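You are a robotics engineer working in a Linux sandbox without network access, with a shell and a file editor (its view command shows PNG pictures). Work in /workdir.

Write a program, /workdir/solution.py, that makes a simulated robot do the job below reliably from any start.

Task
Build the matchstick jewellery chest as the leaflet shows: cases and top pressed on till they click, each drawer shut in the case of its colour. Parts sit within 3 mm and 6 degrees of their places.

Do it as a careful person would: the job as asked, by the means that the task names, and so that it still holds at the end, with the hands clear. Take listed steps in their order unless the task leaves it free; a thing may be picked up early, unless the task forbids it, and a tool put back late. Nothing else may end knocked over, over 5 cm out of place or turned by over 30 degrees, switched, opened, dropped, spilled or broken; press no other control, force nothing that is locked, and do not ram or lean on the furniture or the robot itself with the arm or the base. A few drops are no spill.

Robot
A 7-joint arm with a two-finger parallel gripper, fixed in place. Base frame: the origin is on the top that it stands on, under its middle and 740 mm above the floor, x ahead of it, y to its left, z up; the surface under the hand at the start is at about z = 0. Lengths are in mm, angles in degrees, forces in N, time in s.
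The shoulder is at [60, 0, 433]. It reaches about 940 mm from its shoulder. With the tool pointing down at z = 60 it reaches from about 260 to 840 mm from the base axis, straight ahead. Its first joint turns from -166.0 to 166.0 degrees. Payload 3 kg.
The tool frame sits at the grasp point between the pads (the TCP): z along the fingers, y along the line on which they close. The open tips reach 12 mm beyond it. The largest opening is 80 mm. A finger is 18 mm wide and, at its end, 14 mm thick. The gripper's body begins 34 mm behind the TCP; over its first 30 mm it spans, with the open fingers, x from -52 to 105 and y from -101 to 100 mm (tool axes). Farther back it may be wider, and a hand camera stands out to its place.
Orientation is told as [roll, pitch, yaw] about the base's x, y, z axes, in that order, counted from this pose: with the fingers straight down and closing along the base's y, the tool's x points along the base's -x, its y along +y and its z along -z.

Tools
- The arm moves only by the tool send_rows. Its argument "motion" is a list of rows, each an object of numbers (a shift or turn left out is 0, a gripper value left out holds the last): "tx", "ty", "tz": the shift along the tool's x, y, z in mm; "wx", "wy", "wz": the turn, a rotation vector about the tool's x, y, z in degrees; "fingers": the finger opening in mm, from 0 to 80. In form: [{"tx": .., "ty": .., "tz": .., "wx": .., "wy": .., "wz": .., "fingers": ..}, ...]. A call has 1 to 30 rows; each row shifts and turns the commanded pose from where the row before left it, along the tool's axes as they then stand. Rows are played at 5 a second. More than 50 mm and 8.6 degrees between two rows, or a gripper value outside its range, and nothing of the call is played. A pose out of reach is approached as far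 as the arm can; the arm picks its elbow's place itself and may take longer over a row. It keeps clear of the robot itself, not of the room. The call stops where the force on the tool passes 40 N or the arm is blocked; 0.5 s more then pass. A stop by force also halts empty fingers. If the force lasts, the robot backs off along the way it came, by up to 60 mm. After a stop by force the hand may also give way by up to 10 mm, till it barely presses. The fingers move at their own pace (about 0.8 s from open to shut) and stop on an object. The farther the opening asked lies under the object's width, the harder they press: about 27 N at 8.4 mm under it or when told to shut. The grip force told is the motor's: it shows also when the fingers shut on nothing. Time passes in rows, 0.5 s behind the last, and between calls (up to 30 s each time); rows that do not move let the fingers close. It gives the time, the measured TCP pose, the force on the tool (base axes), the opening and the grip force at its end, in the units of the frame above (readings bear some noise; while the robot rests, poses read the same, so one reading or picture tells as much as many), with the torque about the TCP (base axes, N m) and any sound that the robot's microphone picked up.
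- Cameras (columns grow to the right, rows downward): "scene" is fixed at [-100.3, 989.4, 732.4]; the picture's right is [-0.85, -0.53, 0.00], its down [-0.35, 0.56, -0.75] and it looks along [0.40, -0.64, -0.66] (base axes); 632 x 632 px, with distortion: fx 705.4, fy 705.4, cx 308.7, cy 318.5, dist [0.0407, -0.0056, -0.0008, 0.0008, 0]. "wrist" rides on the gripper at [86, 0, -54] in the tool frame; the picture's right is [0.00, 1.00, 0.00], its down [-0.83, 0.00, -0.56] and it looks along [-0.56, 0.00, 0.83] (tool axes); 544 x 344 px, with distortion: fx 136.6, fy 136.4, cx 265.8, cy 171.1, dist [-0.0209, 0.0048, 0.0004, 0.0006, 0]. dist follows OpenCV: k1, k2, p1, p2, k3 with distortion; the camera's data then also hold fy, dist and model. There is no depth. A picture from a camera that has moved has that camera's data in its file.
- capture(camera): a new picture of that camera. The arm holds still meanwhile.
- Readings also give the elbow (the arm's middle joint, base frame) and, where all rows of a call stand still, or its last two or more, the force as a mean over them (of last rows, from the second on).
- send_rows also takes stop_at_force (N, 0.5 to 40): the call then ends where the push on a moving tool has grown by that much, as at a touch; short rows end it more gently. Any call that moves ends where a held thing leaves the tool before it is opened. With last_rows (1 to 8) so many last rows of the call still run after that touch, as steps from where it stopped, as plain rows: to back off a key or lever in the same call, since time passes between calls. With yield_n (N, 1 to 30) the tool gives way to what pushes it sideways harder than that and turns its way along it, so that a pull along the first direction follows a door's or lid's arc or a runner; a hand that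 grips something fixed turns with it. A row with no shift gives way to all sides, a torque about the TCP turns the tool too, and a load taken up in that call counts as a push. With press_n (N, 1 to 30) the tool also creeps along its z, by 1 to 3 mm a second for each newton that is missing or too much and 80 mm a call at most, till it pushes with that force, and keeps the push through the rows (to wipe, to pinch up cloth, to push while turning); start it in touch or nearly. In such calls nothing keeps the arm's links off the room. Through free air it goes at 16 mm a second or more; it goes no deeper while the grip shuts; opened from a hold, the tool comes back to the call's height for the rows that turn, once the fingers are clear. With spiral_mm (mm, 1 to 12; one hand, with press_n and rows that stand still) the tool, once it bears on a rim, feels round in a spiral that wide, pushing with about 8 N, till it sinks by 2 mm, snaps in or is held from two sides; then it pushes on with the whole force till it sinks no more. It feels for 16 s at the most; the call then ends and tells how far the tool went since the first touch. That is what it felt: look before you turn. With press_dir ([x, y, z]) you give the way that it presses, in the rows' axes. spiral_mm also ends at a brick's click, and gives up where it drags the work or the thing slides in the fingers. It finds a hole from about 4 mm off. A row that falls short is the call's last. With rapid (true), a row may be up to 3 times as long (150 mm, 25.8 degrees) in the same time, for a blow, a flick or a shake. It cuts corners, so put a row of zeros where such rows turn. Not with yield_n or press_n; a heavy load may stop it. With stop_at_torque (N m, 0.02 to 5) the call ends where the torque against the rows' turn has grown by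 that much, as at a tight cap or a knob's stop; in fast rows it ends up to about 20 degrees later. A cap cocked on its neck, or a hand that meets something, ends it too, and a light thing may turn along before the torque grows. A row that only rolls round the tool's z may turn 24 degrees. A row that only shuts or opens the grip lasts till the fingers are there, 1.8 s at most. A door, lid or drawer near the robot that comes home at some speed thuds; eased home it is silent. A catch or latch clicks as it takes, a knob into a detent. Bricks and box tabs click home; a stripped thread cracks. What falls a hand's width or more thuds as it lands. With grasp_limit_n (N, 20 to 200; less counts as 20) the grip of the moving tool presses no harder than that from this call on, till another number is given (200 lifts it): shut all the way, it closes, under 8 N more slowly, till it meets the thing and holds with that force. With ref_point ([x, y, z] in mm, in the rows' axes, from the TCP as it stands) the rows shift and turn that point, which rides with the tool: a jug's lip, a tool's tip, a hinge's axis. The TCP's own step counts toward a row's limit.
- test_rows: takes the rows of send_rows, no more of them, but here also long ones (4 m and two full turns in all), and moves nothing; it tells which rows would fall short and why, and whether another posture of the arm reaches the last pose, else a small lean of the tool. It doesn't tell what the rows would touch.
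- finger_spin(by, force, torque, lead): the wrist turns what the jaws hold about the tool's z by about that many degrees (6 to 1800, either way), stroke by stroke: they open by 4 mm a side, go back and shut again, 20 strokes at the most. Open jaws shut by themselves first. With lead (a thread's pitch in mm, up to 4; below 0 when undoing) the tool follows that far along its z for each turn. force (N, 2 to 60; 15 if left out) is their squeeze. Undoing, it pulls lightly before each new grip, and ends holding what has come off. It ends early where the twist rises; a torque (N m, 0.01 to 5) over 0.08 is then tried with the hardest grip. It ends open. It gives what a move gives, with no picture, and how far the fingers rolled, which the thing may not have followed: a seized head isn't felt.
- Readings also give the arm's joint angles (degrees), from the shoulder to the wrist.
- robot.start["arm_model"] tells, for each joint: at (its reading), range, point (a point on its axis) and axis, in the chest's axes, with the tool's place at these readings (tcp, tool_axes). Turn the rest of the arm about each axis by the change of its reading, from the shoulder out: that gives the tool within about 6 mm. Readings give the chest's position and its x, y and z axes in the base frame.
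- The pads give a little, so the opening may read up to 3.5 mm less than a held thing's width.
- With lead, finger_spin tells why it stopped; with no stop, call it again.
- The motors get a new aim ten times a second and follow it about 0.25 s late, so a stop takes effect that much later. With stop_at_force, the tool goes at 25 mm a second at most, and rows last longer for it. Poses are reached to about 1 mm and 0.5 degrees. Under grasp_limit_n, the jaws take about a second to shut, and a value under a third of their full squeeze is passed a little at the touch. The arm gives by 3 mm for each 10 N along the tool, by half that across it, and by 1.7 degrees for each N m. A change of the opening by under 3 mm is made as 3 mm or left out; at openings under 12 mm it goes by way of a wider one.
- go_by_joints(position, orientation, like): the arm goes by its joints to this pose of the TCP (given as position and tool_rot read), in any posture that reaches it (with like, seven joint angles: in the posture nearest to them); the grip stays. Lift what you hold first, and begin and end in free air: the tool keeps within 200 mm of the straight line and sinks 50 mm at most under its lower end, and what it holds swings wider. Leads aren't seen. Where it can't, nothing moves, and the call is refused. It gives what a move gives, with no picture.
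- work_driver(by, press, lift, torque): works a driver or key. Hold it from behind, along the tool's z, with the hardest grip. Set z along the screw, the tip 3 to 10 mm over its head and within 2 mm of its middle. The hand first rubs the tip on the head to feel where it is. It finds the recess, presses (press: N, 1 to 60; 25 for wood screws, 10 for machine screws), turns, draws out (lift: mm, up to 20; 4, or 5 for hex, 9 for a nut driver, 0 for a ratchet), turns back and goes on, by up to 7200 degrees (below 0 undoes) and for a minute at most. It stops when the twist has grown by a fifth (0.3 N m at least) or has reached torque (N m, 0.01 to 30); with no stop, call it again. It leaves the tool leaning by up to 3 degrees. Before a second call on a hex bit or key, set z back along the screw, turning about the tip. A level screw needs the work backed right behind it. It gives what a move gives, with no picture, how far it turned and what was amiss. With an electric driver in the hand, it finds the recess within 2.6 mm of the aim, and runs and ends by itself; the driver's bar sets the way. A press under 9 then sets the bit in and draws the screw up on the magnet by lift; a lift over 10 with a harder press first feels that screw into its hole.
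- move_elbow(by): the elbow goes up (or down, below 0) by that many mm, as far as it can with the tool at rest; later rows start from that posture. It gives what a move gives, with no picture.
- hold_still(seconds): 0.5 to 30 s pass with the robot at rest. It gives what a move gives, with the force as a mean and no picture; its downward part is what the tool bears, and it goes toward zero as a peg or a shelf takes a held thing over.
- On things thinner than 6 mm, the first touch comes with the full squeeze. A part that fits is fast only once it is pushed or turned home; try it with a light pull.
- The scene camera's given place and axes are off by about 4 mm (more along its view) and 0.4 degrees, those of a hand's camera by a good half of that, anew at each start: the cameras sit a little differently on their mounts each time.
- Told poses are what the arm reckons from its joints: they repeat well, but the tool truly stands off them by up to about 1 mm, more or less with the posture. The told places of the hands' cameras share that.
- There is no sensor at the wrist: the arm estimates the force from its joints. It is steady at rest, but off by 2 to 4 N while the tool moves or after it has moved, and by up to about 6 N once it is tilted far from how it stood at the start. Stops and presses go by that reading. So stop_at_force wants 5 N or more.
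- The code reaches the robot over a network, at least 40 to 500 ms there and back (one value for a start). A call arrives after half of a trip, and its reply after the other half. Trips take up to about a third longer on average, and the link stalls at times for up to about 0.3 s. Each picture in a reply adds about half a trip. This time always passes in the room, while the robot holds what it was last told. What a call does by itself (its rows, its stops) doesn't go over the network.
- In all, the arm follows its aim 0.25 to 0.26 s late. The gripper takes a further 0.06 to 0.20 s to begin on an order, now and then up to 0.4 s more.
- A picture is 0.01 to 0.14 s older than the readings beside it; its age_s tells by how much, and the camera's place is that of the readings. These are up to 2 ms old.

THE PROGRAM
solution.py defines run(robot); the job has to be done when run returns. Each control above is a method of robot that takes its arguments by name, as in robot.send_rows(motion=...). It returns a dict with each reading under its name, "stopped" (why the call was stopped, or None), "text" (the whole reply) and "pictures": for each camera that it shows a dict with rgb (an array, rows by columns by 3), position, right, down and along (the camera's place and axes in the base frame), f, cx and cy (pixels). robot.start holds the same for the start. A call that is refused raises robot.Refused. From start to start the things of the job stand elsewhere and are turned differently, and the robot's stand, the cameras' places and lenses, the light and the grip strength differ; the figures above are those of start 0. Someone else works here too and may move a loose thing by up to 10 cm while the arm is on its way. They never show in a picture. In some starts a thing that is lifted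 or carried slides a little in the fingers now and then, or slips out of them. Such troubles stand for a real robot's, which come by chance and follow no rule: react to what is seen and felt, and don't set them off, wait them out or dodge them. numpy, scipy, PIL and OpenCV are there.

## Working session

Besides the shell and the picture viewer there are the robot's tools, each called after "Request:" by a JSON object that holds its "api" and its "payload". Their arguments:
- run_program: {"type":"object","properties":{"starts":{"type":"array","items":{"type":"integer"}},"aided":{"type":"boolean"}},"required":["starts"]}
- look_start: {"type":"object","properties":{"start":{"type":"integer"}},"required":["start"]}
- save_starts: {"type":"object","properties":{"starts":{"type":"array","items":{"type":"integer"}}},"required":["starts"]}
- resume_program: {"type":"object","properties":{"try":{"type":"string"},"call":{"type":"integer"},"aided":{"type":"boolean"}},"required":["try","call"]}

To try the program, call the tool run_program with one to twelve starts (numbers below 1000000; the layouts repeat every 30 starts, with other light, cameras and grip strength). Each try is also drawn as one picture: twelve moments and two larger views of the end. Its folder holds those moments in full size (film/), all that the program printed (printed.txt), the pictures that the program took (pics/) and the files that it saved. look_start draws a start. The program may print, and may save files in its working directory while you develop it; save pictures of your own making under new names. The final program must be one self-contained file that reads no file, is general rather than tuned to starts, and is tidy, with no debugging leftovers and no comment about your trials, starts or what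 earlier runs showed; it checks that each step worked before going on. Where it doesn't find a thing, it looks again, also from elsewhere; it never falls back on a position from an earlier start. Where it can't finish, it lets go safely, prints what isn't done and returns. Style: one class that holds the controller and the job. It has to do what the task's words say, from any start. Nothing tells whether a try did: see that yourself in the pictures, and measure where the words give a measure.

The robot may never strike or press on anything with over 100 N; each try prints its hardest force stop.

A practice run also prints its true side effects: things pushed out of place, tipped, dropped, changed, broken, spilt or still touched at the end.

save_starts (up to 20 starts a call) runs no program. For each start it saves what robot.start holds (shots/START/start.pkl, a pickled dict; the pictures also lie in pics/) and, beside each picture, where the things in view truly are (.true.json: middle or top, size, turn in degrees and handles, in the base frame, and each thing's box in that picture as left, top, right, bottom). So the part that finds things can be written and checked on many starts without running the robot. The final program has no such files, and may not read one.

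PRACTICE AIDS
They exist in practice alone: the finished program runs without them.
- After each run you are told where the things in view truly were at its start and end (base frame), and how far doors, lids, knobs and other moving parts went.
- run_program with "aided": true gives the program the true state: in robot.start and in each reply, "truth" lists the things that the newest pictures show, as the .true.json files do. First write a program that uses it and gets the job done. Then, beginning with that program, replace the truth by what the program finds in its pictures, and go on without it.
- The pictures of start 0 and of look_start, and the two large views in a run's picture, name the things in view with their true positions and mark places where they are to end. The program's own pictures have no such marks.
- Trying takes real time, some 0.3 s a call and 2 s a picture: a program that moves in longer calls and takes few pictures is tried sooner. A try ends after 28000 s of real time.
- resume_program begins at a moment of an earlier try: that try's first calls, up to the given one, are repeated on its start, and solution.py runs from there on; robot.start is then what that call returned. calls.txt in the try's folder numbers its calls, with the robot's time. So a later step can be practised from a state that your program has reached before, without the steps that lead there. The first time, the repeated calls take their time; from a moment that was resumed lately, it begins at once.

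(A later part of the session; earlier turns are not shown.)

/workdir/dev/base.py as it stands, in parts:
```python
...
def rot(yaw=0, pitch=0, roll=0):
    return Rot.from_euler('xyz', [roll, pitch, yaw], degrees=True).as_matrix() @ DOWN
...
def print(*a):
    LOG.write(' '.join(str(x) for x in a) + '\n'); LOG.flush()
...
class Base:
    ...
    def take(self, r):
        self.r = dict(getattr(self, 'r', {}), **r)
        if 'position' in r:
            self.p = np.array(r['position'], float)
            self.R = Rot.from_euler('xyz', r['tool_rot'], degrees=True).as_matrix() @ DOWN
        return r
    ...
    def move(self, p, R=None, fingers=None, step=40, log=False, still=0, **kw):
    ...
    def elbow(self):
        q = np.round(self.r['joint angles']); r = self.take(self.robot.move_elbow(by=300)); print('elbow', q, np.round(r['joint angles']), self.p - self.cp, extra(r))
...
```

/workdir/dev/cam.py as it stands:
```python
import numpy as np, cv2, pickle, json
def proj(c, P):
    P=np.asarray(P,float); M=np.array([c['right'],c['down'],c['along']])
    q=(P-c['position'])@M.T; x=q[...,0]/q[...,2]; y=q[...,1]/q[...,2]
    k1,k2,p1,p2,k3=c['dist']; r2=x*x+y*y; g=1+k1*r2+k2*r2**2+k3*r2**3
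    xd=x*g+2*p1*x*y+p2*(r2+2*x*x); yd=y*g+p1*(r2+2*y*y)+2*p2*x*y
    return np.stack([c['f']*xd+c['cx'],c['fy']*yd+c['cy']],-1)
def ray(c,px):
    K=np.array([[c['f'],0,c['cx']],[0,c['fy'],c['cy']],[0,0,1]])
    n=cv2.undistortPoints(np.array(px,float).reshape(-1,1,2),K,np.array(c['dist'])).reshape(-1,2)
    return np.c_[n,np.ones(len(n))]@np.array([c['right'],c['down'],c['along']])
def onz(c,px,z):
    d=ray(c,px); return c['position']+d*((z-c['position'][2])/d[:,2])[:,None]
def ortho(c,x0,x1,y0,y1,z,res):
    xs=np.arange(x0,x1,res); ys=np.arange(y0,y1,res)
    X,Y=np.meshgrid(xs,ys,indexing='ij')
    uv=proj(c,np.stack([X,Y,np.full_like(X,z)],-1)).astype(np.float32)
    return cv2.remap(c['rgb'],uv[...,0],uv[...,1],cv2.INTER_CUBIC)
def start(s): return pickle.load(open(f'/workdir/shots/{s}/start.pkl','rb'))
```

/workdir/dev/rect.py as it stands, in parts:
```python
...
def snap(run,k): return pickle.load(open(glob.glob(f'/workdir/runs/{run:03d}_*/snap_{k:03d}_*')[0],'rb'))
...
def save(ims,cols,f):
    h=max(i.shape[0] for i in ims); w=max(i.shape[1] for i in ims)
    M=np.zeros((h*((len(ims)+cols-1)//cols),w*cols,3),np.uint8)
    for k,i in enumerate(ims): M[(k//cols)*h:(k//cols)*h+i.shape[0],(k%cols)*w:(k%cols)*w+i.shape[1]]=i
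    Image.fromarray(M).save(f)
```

Request:
{"api": "resume_program", "payload": {"try": "runs/005_start10", "call": 134, "aided": true}}

```text
start 10: the program crashed; ended at 365 s after 211 calls; force stops 1, the hardest at 50 N; side effects: none; picture: runs/011_start10/film.png
truly, at the start (base frame, mm): red little drawer middle [278.0, 180.0, 36.0], turned -90.0 degrees; green little drawer middle [178.0, 280.0, 36.0], turned -90.0 degrees; blue little drawer middle [178.0, 180.0, 36.0], turned -90.0 degrees; yellow little drawer middle [278.0, 280.0, 36.0], turned -90.0 degrees; little mirror middle [379.0, 425.0, 60.0], turned -90.0 degrees; ring cone middle [375.0, 175.0, 45.0], turned -90.0 degrees; ring cone middle [375.0, 120.0, 45.0], turned -90.0 degrees; red drawer case middle [187.0, 705.0, 44.0], turned -90.0 degrees; green drawer case middle [317.0, 585.0, 44.0], turned -90.0 degrees; blue drawer case middle [187.0, 585.0, 44.0], turned -90.0 degrees; yellow drawer case middle [317.0, 705.0, 44.0], turned -90.0 degrees; chest top middle [375.0, 265.0, 40.0], turned -90.0 degrees; chest foot middle [237.0, 425.0, 36.0], turned -90.0 degrees; drawer work board middle [267.0, 425.0, 19.0], turned -90.0 degrees; jewellery chest leaflet middle [545.0, 338.0, 133.0], turned -91.0 degrees
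truly, at the end (base frame, mm): red little drawer middle [229.0, 426.0, 58.0], turned -90.0 degrees; green little drawer middle [229.0, 426.0, 88.0], turned -90.0 degrees; blue little drawer middle [178.0, 180.0, 36.0], turned -90.0 degrees; yellow little drawer middle [278.0, 280.0, 36.0], turned -90.0 degrees; little mirror middle [379.0, 425.0, 60.0], turned -90.0 degrees; red drawer case middle [237.0, 426.0, 58.0], turned -90.0 degrees; green drawer case middle [237.0, 426.0, 88.0], turned -90.0 degrees; blue drawer case middle [237.0, 426.0, 118.0], turned -90.0 degrees; yellow drawer case middle [237.0, 426.0, 148.0], turned -90.0 degrees; chest top middle [237.0, 426.0, 174.0], turned -90.0 degrees; chest foot middle [237.0, 426.0, 36.0], turned -90.0 degrees; drawer work board middle [267.0, 425.0, 19.0], turned -90.0 degrees; jewellery chest leaflet middle [545.0, 338.0, 133.0], turned -91.0 degrees
Traceback (most recent call last):
  File "solution.py", line 97, in run
    b.move(g, Rp, step=12, still=1, log=True)
    ~~~~~~^^^^^^^^^^^^^^^^^^^^^^^^^^^^^^^^^^^
  File "solution.py", line 44, in move
    if 'out of reach' in r['text'] or 'passed its limit' in r['text']: raise RuntimeError('stop')
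                                                                       ^^^^^^^^^^^^^^^^^^^^^^^^^^
RuntimeError: stop
```

```bash
cd /workdir; R=$(ls -d runs/* | tail -1); sed -e "s/ little drawer//g; s/chest //g; s/\.0\b//g; s/  */ /g" $R/log.txt | cut -c1-200 | head -62
```

```text
move [375. 265. 42.] err [ 0.2 0.4 -1. ] [-0.1 -0.1 0.1] F [0.1, 0.1, -1.1] op 79.9 q [ 40. 37. -0. 145. -4. -2. -47.] t 165.8 []
grip 0 57.4 29.6 [-0.1, 0.2, -0.2] [375.5, 265.3, 41.1] []
fine 1 [0. 0.1 0.3] [-0.1 0. 0.1] cmd off [-0.2 0.3 1. ] [ 58. 14. 9. 145. -6. 21. -18.]
move [236.8 425.8 180. ] err [-0.1 -0.3 -0.8] [ 0.2 -0. -0.2] F [0.3, 0.9, -2.5] op 57.4 q [ 58. 15. 9. 145. -6. 20. -18.] t 175.4 []
[ 0.2 0.1 177.8] [0.7, 1.2, -2.2]
[ 0.2 0.4 176.5] [0.4, 0.2, 0.7]
[ 0.3 0.8 176.4] [0.1, -0.9, 5.8]
[ 0.4 0.9 176.4] [-0.8, -3.2, 11]
[ 0.5 1.1 176.2] [-1.4, -5.3, 16.2]
[ 0.4 1.1 176.1] [-0.4, -5.3, 18.3]
move [236.8 425.8 166. ] err [1. 0.7 8.8] [ 0.5 -0.2 -0.2] F [-1.1, -6.7, 23.3] op 57.4 q [ 58. 16. 8. 144. -7. 20. -18.] t 184 ['heard: snap']
[ 0.8 1. 174.8] [-1.1, -6.7, 23.3]
grip 80 79.9 0 [0.5, 1.3, -1.7] [237.9, 426.8, 174.2] []
 T top [237, 426, 174] y-90 t0 z[162, 187]
elbow [ 40. 21. -2. 143. 25. 39. 15.] [ 40. 21. -2. 143. 25. 39. 15.] [ 0.4 0.1 -0.7] ['out of reach, approached as far as the arm can: row 1']
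move [288. 180. 43.5] err [ 0.6 0.5 -1.2] [ 0. -0.1 0. ] F [0.9, 0.3, -2.2] op 66 q [ 32. 32. 5. 151. 36. 20. -0.] t 196.2 []
grip 0 46.5 30.2 [0.9, 0.4, -2.3] [288.7, 180.5, 42.3] []
grip 66 66.3 0 [0.3, 2.2, -0.4] [178.6, 586.1, 43.4] []
move [129. 585.5 83. ] err [1.2 0.6 0.2] [ 0.2 -0.1 0.05] F [-1.8, -1.5, -0.8] op 66.3 q [ 98. 53. -0. 101. -69. 66. -29.] t 220.5 []
elbow [ 98. 53. -0. 101. -69. 66. -29.] [ 98. 53. -0. 101. -69. 66. -29.] [ 1.4 0.3 -0.1] ['out of reach, approached as far as the arm can: row 1']
 T red [168, 586, 36] y-90 t0 z[27, 46]
fine 1 [-0.2 0.4 0.1] [-0.1 0. 0.03] cmd off [-1.5 -0.3 0.6] [ 96. 58. -1. 97. -71. 64. -27.]
grip 0 45.9 29.9 [-1, -2, 0.9] [148.9, 585.9, 43.1] []
elbow [ 99. 40. -2. 130. -76. 61. -11.] [ 99. 40. -2. 130. -76. 61. -11.] [ 1.3 0.2 -0.7] ['out of reach, approached as far as the arm can: row 1']
fine 7 [ 0. -0.3 0.3] [-0.1 0. 0.03] cmd off [-1.6 -0.2 1.1] [ 98. 42. -2. 129. -78. 60. -10.]
 T red [172, 425, 58] y-90 t0 z[49, 68]
[ 1.7 -0.1 0.2] [-2.9, -1.3, 0.6]
 T red [178, 426, 59] y-90 t0 z[49, 68] top [237, 426, 174] y-90 t0 z[162, 187] foot [237, 426, 36] y-90 t0 z[27, 45]
[5.5 0.1 0.3] [-2.4, -0.9, 0.9]
 T red [182, 426, 58] y-90 t0 z[49, 68] top [237, 426, 174] y-90 t0 z[162, 187] foot [237, 426, 36] y-90 t0 z[27, 45]
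[11.1 -0.2 -0.2] [-2.2, -1, 0.1]
 T red [187, 425, 58] y-90 t0 z[49, 68] top [237, 426, 174] y-90 t0 z[162, 187] foot [237, 426, 36] y-90 t0 z[27, 45]
[32.8 -0.3 0.5] [-0.9, -1.3, -0.7]
grip 60 60.1 0.1 [-0.3, -1.2, -0.4] [189.8, 425.2, 65.2] []
 T red [209, 426, 58] y-90 t0 z[48, 67] top [237, 426, 174] y-90 t0 z[162, 187] foot [237, 426, 36] y-90 t0 z[27, 45]
grip 0 0 21.7 [-1.1, -0.8, -0.6] [149.1, 425, 64.2] []
 T red [228, 426, 58] y-90 t0 z[48, 67]
[-55.6 -0.2 57.2] [-3, -0.1, -0.1]
 T red [229, 426, 58] y-90 t0 z[48, 67] top [237, 426, 174] y-90 t0 z[162, 187] foot [237, 426, 36] y-90 t0 z[27, 45]
[-55.4 0. 57.1] [-6.8, -0.2, -0.3]
 T red [229, 426, 58] y-90 t0 z[48, 67] top [238, 426, 174] y-90 t0 z[162, 187] foot [238, 426, 36] y-90 t0 z[27, 45]
[-54.3 0.3 57.1] [-8.1, 1.2, -0.1]
 T red [231, 426, 60] y-90 t3 z[49, 71] top [245, 426, 176] y-90 t3 z[162, 190] foot [238, 426, 38] y-90 t3 z[27, 50]
 T red [229, 426, 58] y-90 t0 z[48, 67] top [237, 426, 174] y-90 t0 z[162, 187] foot [237, 426, 36] y-90 t0 z[27, 45]
elbow [ 50. 22. -11. 142. 31. 41. 11.] [ 50. 22. -11. 142. 31. 41. 11.] [ 1.2 0. -1.2] ['out of reach, approached as far as the arm can: row 1']
move [188. 280. 43.5] err [ 1.3 -0.4 -1.3] [ 0. -0.2 0. ] F [0.6, 1.2, -2.2] op 65.7 q [ 54. 33. 9. 149. 60. 20. 1.] t 278.3 []
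grip 0 46.5 30.1 [0.6, 1.3, -2.2] [189.3, 279.5, 42.2] []
grip 66 66.3 0 [-1.2, 1.5, -2.5] [179.4, 584.9, 43.3] []
move [129. 585.5 83. ] err [ 2.3 -0.3 -1.1] [ 0.35 0.1 -0.29] F [-1.1, -0.1, 0] op 66.3 q [108. 54. -12. 101. -61. 60. -31.] t 303.9 []
elbow [108. 54. -12. 101. -61. 60. -31.] [108. 53. -12. 101. -61. 60. -31.] [ 2.3 -0.4 -1.2] ['out of reach, approached as far as the arm can: row 1']
 T green [168, 585, 36] y-90 t0 z[27, 46]
fine 3 [ 0.1 -0.1 -0.5] [0. 0.3 0.1] cmd off [-2.2 -0.1 0.7] [106. 59. -12. 98. -62. 58. -30.]
grip 0 45.9 30 [-0.1, -2.1, -0.7] [149, 585.2, 42.4] []
elbow [113. 39. -15. 132. -70. 54. -14.] [113. 39. -15. 132. -70. 54. -14.] [ 2.1 -0.5 -2. ] ['out of reach, approached as far as the arm can: row 1']
fine 7 [ 0.2 -0.1 -0.5] [-0.05 -0.4 0.11] cmd off [-1.8 0.8 1.4] [112. 39. -15. 132. -71. 53. -14.]
 T green [173, 426, 88] y-90 t1 z[78, 97]
[ 2.5 0.4 -0.6] [-1.3, -0.7, -2.2]
 T green [179, 426, 88] y-90 t1 z[78, 97] top [237, 426, 174] y-90 t0 z[162, 187] foot [237, 426, 36] y-90 t0 z[27, 45]
[ 6.4 0.6 -0.6] [-2.3, -0.7, -2.1]
 T green [183, 426, 88] y-90 t1 z[78, 97] top [237, 426, 174] y-90 t0 z[162, 187] foot [237, 426, 36] y-90 t0 z[27, 45]
[11.6 0.5 -0.4] [-1.7, -0.2, -2.4]
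 T green [188, 426, 88] y-90 t1 z[78, 98] top [237, 426, 174] y-90 t0 z[162, 187] foot [237, 426, 36] y-90 t0 z[27, 45]
```

```bash
cd /workdir; R=$(ls -d runs/* | tail -1); sed -e "s/ little drawer//g; s/chest //g; s/\.0\b//g; s/  */ /g" $R/log.txt | cut -c1-330 | tail -13; ls $R/film $R/*.pkl | sed 's/.*snap_//' | tr '\n' ' '; python3 -c "
import sys; sys.path.insert(0,'dev')
from rect import *
f=lambda k,c='wrist': cv2.resize((255*(snap(11,k)['pictures'][c]['rgb']/255.)**.7).astype(np.uint8)[20:290,110:420],None,fx=1.5,fy=1.5,interpolation=cv2.INTER_CUBIC)
import glob
last=Image.open(sorted(glob.glob('$R/film/*'))[-1]).convert('RGB'); print(last.size)
save([f(0),f(2),f(4),f(5),f(6),f(8),f(9),f(14),f(19),f(24),f(25),f(36)],4,'tmp/a.png')
"
```

```text
grip 60 60.1 0 [-1.2, 0.5, -0.2] [190.1, 425.9, 93.2] []
 T green [210, 426, 88] y-90 t0 z[78, 97] top [237, 426, 174] y-90 t0 z[162, 187] foot [237, 426, 36] y-90 t0 z[27, 45]
grip 0 0 22.5 [-1.1, -1.1, -1] [149.8, 424.7, 92.5] []
 T green [229, 426, 88] y-90 t0 z[78, 97]
[-55.4 -0.7 85.7] [-3.5, -1, 0.7]
 T green [229, 426, 88] y-90 t0 z[78, 97] top [238, 426, 174] y-90 t0 z[162, 187] foot [238, 426, 36] y-90 t0 z[27, 45]
[-52.5 -0.5 85.5] [-2, -1.1, -0.1]
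 T green [231, 426, 90] y-90 t4 z[79, 102] top [243, 426, 176] y-90 t2 z[162, 189] foot [238, 426, 38] y-90 t2 z[27, 48]
[-51. -1.1 85.2] [-1.3, -0.9, -0.1]
 T green [232, 426, 91] y-90 t4 z[79, 103] top [244, 426, 176] y-90 t3 z[162, 190] foot [238, 426, 38] y-90 t3 z[27, 49]
 T green [229, 426, 88] y-90 t0 z[78, 97] top [237, 426, 174] y-90 t0 z[162, 187] foot [237, 426, 36] y-90 t0 z[27, 45]
elbow [ 62. 24. -22. 141. 37. 44. 7.] [ 40. 21. -3. 142. 26. 39. 15.] [ 1.9 -1.1 -2.3] ['out of reach, approached as far as the arm can: row 1']
move [188. 180. 43.5] err [ 1.2 0.3 -1.4] [-0.09 0. -0.16] F [-0.1, 1.2, -1.3] op 65.7 q [ 30. 34. 20. 160. 58. 9. -10.] t 365.1 stopped in row 6: the force on the tool passed its limit at 50 N (the readings are from after the stop); the commanded pose is now the measured one ['stops so far: 1, the hardest at 50 N', 'stopped in 
000_wrist_pretop.pkl 001_wrist_heldtop.pkl 002_wrist_heldtop.pkl 003_wrist_done.pkl 004_wrist_predrawer.pkl 005_wrist_helddrawer.pkl 006_wrist_staged.pkl 007_wrist_staged.pkl 008_wrist_gripped.pkl 009_wrist_mouth.pkl 010_scene_mouth.pkl 011_wrist_in.pkl 012_wrist_in.pkl 013_wrist_in.pkl 014_wrist_released.pkl 015_wrist_pushed.pkl 016_wrist_pushed.pkl 017_wrist_pushed.pkl 018_wrist_pushed.pkl 019_wrist_shut.pkl 020_wrist_predrawer.pkl 021_wrist_helddrawer.pkl 022_wrist_staged.pkl 023_wrist_staged.pkl 024_wrist_gripped.pkl 025_wrist_mouth.pkl 026_scene_mouth.pkl 027_wrist_in.pkl 028_wrist_in.pkl 029_wrist_in.pkl 030_wrist_released.pkl 031_wrist_pushed.pkl 032_wrist_pushed.pkl 033_wrist_pushed.pkl 034_wrist_pushed.pkl 035_wrist_shut.pkl 036_wrist_predrawer.pkl  runs/011_start10/film: 00_158s.png 01_177s.png 02_187s.png 03_209s.png 04_221s.png 05_241s.png 06_256s.png 07_289s.png 08_305s.png 09_327s.png 10_345s.png 11_365s.png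 (640, 400)
```

View /workdir/tmp/a.png

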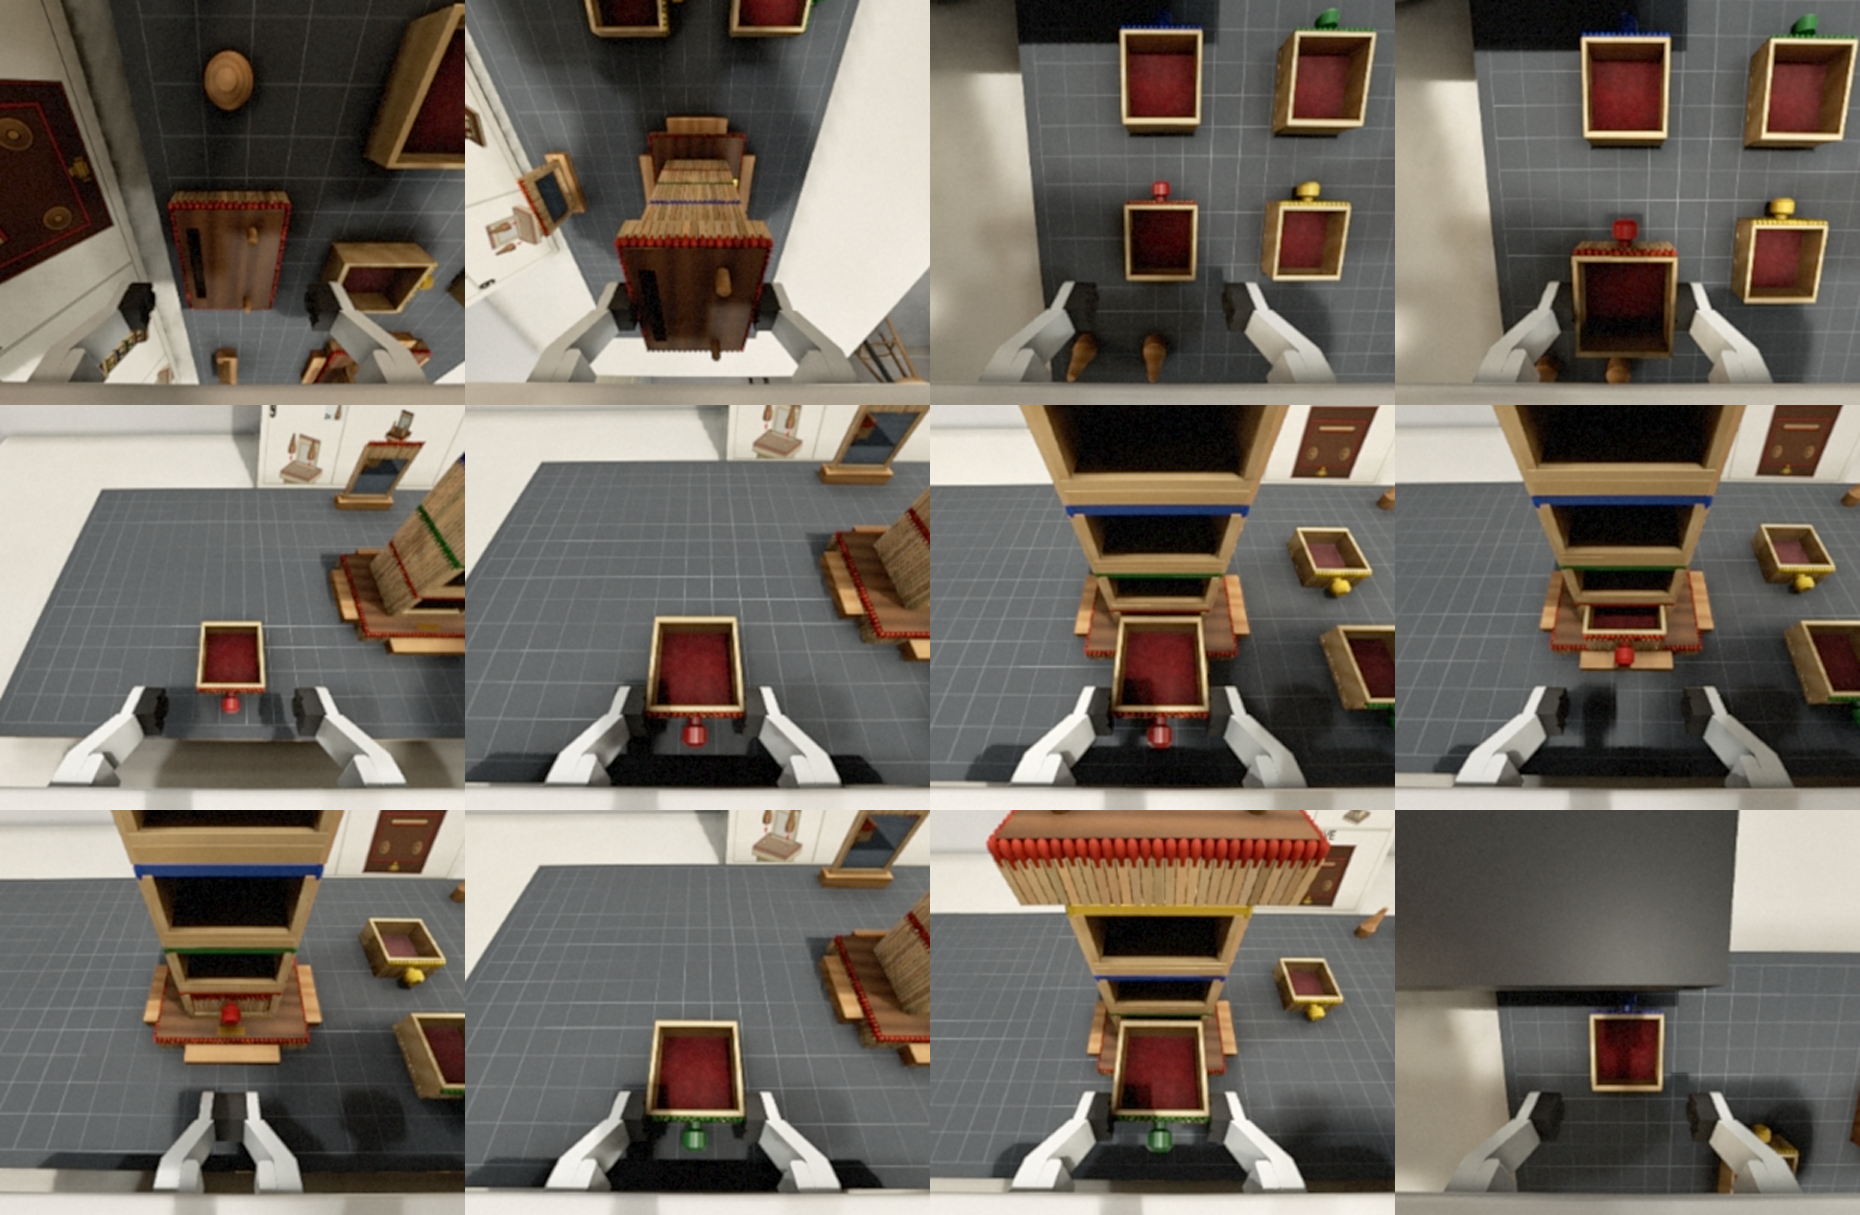

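```bash
cd /workdir; tail -3 runs/011_start10/calls.txt; cat > dev/e7.py <<'EOF'
def run(robot):
    b = Base(robot)
    F = np.array([237., 425.8, 0])
    Rp = rot(0, 25)
    b.take(robot.send_rows(motion=[{}]))
    b.cp, b.cR = b.p.copy(), b.R.copy()
    g = np.array([188., 180, 0])
    for z in (60, 55, 50, 47, 45, 44, 43, 42, 41, 40):
        b.move(g + [(z-43)*.44, 0, z], Rp, step=3, still=2); print(z, b.p, b.r['ft_force'])
        if b.r['ft_force'][2] > 4: break
    b.move(g + [20, 0, 90], Rp, step=10)
    b.move(F + [110, -170, 130], Rp)
    b.move(F + [130, -120, 230], rot(45))
    # mirror, by its edges
    b.move(F + [142, -.8, 230], rot(0), fingers=75); b.elbow()
    b.move(F + [142, -.8, 130], rot(0)); b.snap(tag='premirror')
EOF
cat dev/base.py dev/e7.py > solution.py
python3 -c "
import sys; sys.path.insert(0,'dev')
from rect import *
print(snap(11,36)['p'])
c=snap(11,36)['pictures']['wrist']
print(onz(c,[[110+(1730-1395)/1.5,20+(985-810)/1.5],[110+(1400-1395)/1.5,20+(988-810)/1.5],[110+(1738-1395)/1.5,20+2/1.5]],100))
"
```

```text
343 363.1 s send_rows
344 363.2 s capture
345 365.1 s send_rows
[209.  179.3  85.5]
[[148.71863808 215.11297036 100.        ]
 [149.09024449 101.43835027 100.        ]
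 [ 97.12088981 214.0016554  100.        ]]
```

```bash
cd /workdir; ls; ls dev runs; cat dev/base.py; cat dev/e7.py; cat dev/e6.py
```

```text
dev
pics
runs
shots
solution.py
start0
tmp
dev:
base.py
cam.py
e1.py
e2.py
e3.py
e4.py
e5.py
e6.py
e7.py
kin.py
mont.py
rect.py

runs:
003_start9
004_start0
005_start10
006_start10
007_start10
008_start9
009_start9
010_start10
011_start10
import numpy as np, pickle, time
from scipy.spatial.transform import Rotation as Rot
DOWN = np.diag([-1.0, 1.0, -1.0])
def rot(yaw=0, pitch=0, roll=0):
    return Rot.from_euler('xyz', [roll, pitch, yaw], degrees=True).as_matrix() @ DOWN
LOG = open('log.txt', 'w')
def print(*a):
    LOG.write(' '.join(str(x) for x in a) + '\n'); LOG.flush()
np.set_printoptions(suppress=True, precision=2, linewidth=200)
KNOWN = ('time_s','position','tool_rot','ft_force','torque','opening','gripper_force','joint angles','elbow','joints allow','chest','mean force')
def extra(r): return [l for l in r['text'].split('\n') if not l.startswith(KNOWN)]
class Base:
    def __init__(self, robot):
        self.robot = robot; self.n = 0
        self.take(robot.start)
        self.cp, self.cR = self.p.copy(), self.R.copy()
    def take(self, r):
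        self.r = dict(getattr(self, 'r', {}), **r)
        if 'position' in r:
            self.p = np.array(r['position'], float)
            self.R = Rot.from_euler('xyz', r['tool_rot'], degrees=True).as_matrix() @ DOWN
        return r
    def rows(self, p0, R0, p, R, step=40, turn=8, fingers=None):
        w = Rot.from_matrix(R0.T @ R).as_rotvec()
        n = int(max(1, np.ceil(np.linalg.norm(p - p0) / step), np.ceil(np.degrees(np.linalg.norm(w)) / turn)))
        out = []; Rk = R0
        for k in range(n):
            d = Rk.T @ (p - p0) / n
            row = dict(zip(('tx','ty','tz','wx','wy','wz'), map(float, [*d, *np.degrees(w / n)])))
            if fingers is not None: row['fingers'] = fingers
            out.append(row); Rk = Rk @ Rot.from_rotvec(w / n).as_matrix()
        return out
    def move(self, p, R=None, fingers=None, step=40, log=False, still=0, **kw):
        p = np.array(p, float); R = self.cR if R is None else R
        rows = self.rows(self.cp, self.cR, p, R, step=step, fingers=fingers) + [{}] * still
        if step > 30:
            t = self.robot.test_rows(motion=rows[:30])
            if 'fall short' in t['text']: print('TEST', p, t['text']); raise RuntimeError('short')
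        for i in range(0, len(rows), 30):
            r = self.take(self.robot.send_rows(motion=rows[i:i+30], **kw))
            if r['stopped']: break
        self.cp, self.cR = (p, R) if not (r['stopped'] or 'press_n' in kw or 'yield_n' in kw) else (self.p.copy(), self.R.copy())
        if log or r['stopped'] or extra(r): print('move', p, 'err', self.p - p, np.degrees(Rot.from_matrix(self.R @ R.T).as_rotvec()), 'F', r['ft_force'], 'op', r['opening'], 'q', np.round(r['joint angles']), 't', r['time_s'], r['stopped'] or '', extra(r))
        if 'out of reach' in r['text'] or 'passed its limit' in r['text']: raise RuntimeError('stop')
        return r
    def fine(self, p, R=None, tol=0.35, n=8):
        p = np.array(p, float); R = self.cR if R is None else R
        self.move(p, R, step=8, still=1)
        for k in range(n):
            e = p - self.p; w = Rot.from_matrix(R @ self.R.T)
            if np.abs(e).max() < tol and np.degrees(w.magnitude()) < 0.35: break
            self.move(self.cp + e, w.as_matrix() @ self.cR, step=8, still=1)
        print('fine', k, self.p - p, np.degrees(w.as_rotvec()), 'cmd off', self.cp - p, np.round(self.r['joint angles']))
    def elbow(self):
        q = np.round(self.r['joint angles']); r = self.take(self.robot.move_elbow(by=300)); print('elbow', q, np.round(r['joint angles']), self.p - self.cp, extra(r))
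    def grip(self, w, **kw):
        r = self.take(self.robot.send_rows(motion=[{'fingers': w}], **kw))
        print('grip', w, r['opening'], r['gripper_force'], r['ft_force'], r['position'], extra(r)); return r
    def joints(self, p, R, like=None):
        e = Rot.from_matrix(R @ DOWN).as_euler('xyz', degrees=True)
        kw = {} if like is None else {'like': [float(x) for x in like]}
        r = self.take(self.robot.go_by_joints(position=[float(x) for x in p], orientation=[float(x) for x in e], **kw))
        self.cp, self.cR = np.array(p, float), R
        print('joints', p, self.p - p, np.round(r['joint angles']), r['stopped'] or '', extra(r)); return r
    def truth(self, key):
        print('   T', *['%s %s y%g t%g z%s' % (t['name'], [int(x) for x in t['centre']], t['yaw'], t['tilt'], [int(x) for x in t['foot_top_z']]) for t in self.r['truth'] if any(k in t['name'] for k in key.split(','))])
    def snap(self, cam='wrist', tag=''):
        st = self.r
        r = self.take(self.robot.capture(camera=cam))
        pickle.dump(dict(r, tag=tag, p=self.p, R=self.R, opening=st.get('opening')), open('snap_%03d_%s_%s.pkl' % (self.n, cam, tag), 'wb')); self.n += 1
        return r
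def run(robot):
    b = Base(robot)
    F = np.array([237., 425.8, 0])
    Rp = rot(0, 25)
    b.take(robot.send_rows(motion=[{}]))
    b.cp, b.cR = b.p.copy(), b.R.copy()
    g = np.array([188., 180, 0])
    for z in (60, 55, 50, 47, 45, 44, 43, 42, 41, 40):
        b.move(g + [(z-43)*.44, 0, z], Rp, step=3, still=2); print(z, b.p, b.r['ft_force'])
        if b.r['ft_force'][2] > 4: break
    b.move(g + [20, 0, 90], Rp, step=10)
    b.move(F + [110, -170, 130], Rp)
    b.move(F + [130, -120, 230], rot(45))
    # mirror, by its edges
    b.move(F + [142, -.8, 230], rot(0), fingers=75); b.elbow()
    b.move(F + [142, -.8, 130], rot(0)); b.snap(tag='premirror')
def run(robot):
    b = Base(robot)
    F = np.array([237., 425.5, 0])
    b.move(F + [60, -100, 230], rot(90), fingers=80)
    b.move(F + [138, -160.5, 100], rot(90))
    b.move(F + [138, -160.5, 70], rot(90), step=15); b.snap(tag='pretop')
    b.move(F + [138, -160.5, 42], rot(90), step=10, still=1, log=True)
    b.grip(0)
    b.move(F + [138, -160.5, 100], rot(90)); b.snap(tag='heldtop')
    b.move(F + [100, -140, 200], rot(90))
    b.move(F + [0, 0, 200], rot(90))
    b.fine(F + [0, 0, 184], rot(90)); b.snap(tag='heldtop')
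    b.move(b.cp - [0,0,5], step=3, still=1, log=True)
    for i in range(8):
        r = b.move(b.cp - [0,0,2], still=2, step=3); print(b.p - F, r['ft_force'])
        if 'snap' in r['text']: break
    b.move(b.p + [0,0,0.5], step=3)
    b.grip(80)
    b.move(F + [0, 0, 230], rot(90)); b.snap(tag='done'); b.truth('chest top')
    b.move(F + [100, -150, 230], rot(45, 10))
    for k, (u, v, name) in enumerate([(41,-245,'red l'),(-59,-145,'green l'),(-59,-245,'blue l'),(41,-145,'yellow l')]):
        Rp = rot(0, 25)
        b.move(F + [110, -170, 130], Rp, fingers=66); b.elbow()
        g = F + [u + 10, v - .5, 43.5]
        b.move(g + [20, 0, 45], Rp); b.snap(tag='predrawer')
        b.move(g, Rp, step=12, still=1, log=True)
        b.grip(0)
        b.move(g + [10, 0, 35], Rp); b.snap(tag='helddrawer')
        b.move(F + [110, -170, 130], Rp)
        b.move(F + [150, -130, 230], Rp)
        b.move(F + [100, 160, 250], Rp)
        s = F + [-60, 160, 43.5]
        b.move(s + [0, 0, 30], Rp)
        b.move(s + [0,0,0.5], Rp, step=10, still=1)
        b.grip(66)
        b.move(s + [0, 0, 90], Rp)
        b.move(s + [0, 0, 90], rot(90)); b.move(s + [0, 0, 90], rot(180))
        Ri = Rot.from_euler('y', -60, degrees=True).as_matrix() @ rot(180)
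        g = s + [-10 - 19 + 1, 0, -0.5]
        b.move(g + [-20, 0, 40], Ri, log=True); b.elbow(); b.snap(tag='staged'); b.truth(name)
        b.move(g + [0, 0, 10], Ri, step=12); b.fine(g, Ri, tol=.6); b.snap(tag='staged')
        b.grip(0); h = b.p[2] - 27; b.snap(tag='gripped')
        zf = 41 + 7.6 + 30 * k + h
        b.move(g + [0, 0, 30], Ri)
        b.move(F + [-95, 120, max(zf, 80)], Ri)
        b.move(F + [-95, 0, max(zf, 80)], Ri); b.elbow()
        b.fine(F + [-29 - 51 - 4, 0, zf], Ri); b.snap(tag='mouth'); b.snap('scene', tag='mouth'); b.truth(name)
        for d in (6, 4, 6):
            b.move(b.cp + [d, 0, 0], step=3, still=2); print(b.p - F - [-80, 0, zf], b.r['ft_force']); b.snap(tag='in'); b.truth('foot,top,' + name)
        b.move(b.cp + [21, 0, 0], step=3, still=2); print(b.p - F - [-80, 0, zf], b.r['ft_force'])
        b.grip(60)
        b.move(F + [-29 - 50 - 10, 0, zf], Ri, step=10); b.snap(tag='released'); b.truth('foot,top,' + name)
        b.grip(0)
        zk = 41 + 7 + 30 * k + 9.5 + 0
        b.move(F + [-29 - 50 - 8, 0, zk], Ri, step=10)
        b.move(F + [-29 - 13 - 14.3 - 2, 0, zk], Ri, step=4, still=2); b.snap(tag='pushed'); b.truth(name)
        for d in (0, 2, 4):
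            b.move(F + [-29 - 13 - 14.3 + d, 0, zk], Ri, step=4, still=2); print(b.p - F, b.r['ft_force']); b.snap(tag='pushed'); b.truth('foot,top,' + name)
        b.move(F + [-95, 0, zk], Ri, step=10); b.snap(tag='shut'); b.truth('foot,top,' + name)
        b.move(F + [-95, 100, 180], Ri)
        b.move(F + [-60, 160, 250], rot(180)); b.move(F + [0, 130, 260], rot(90))
        b.move(F + [120, -100, 260], Rp)
```

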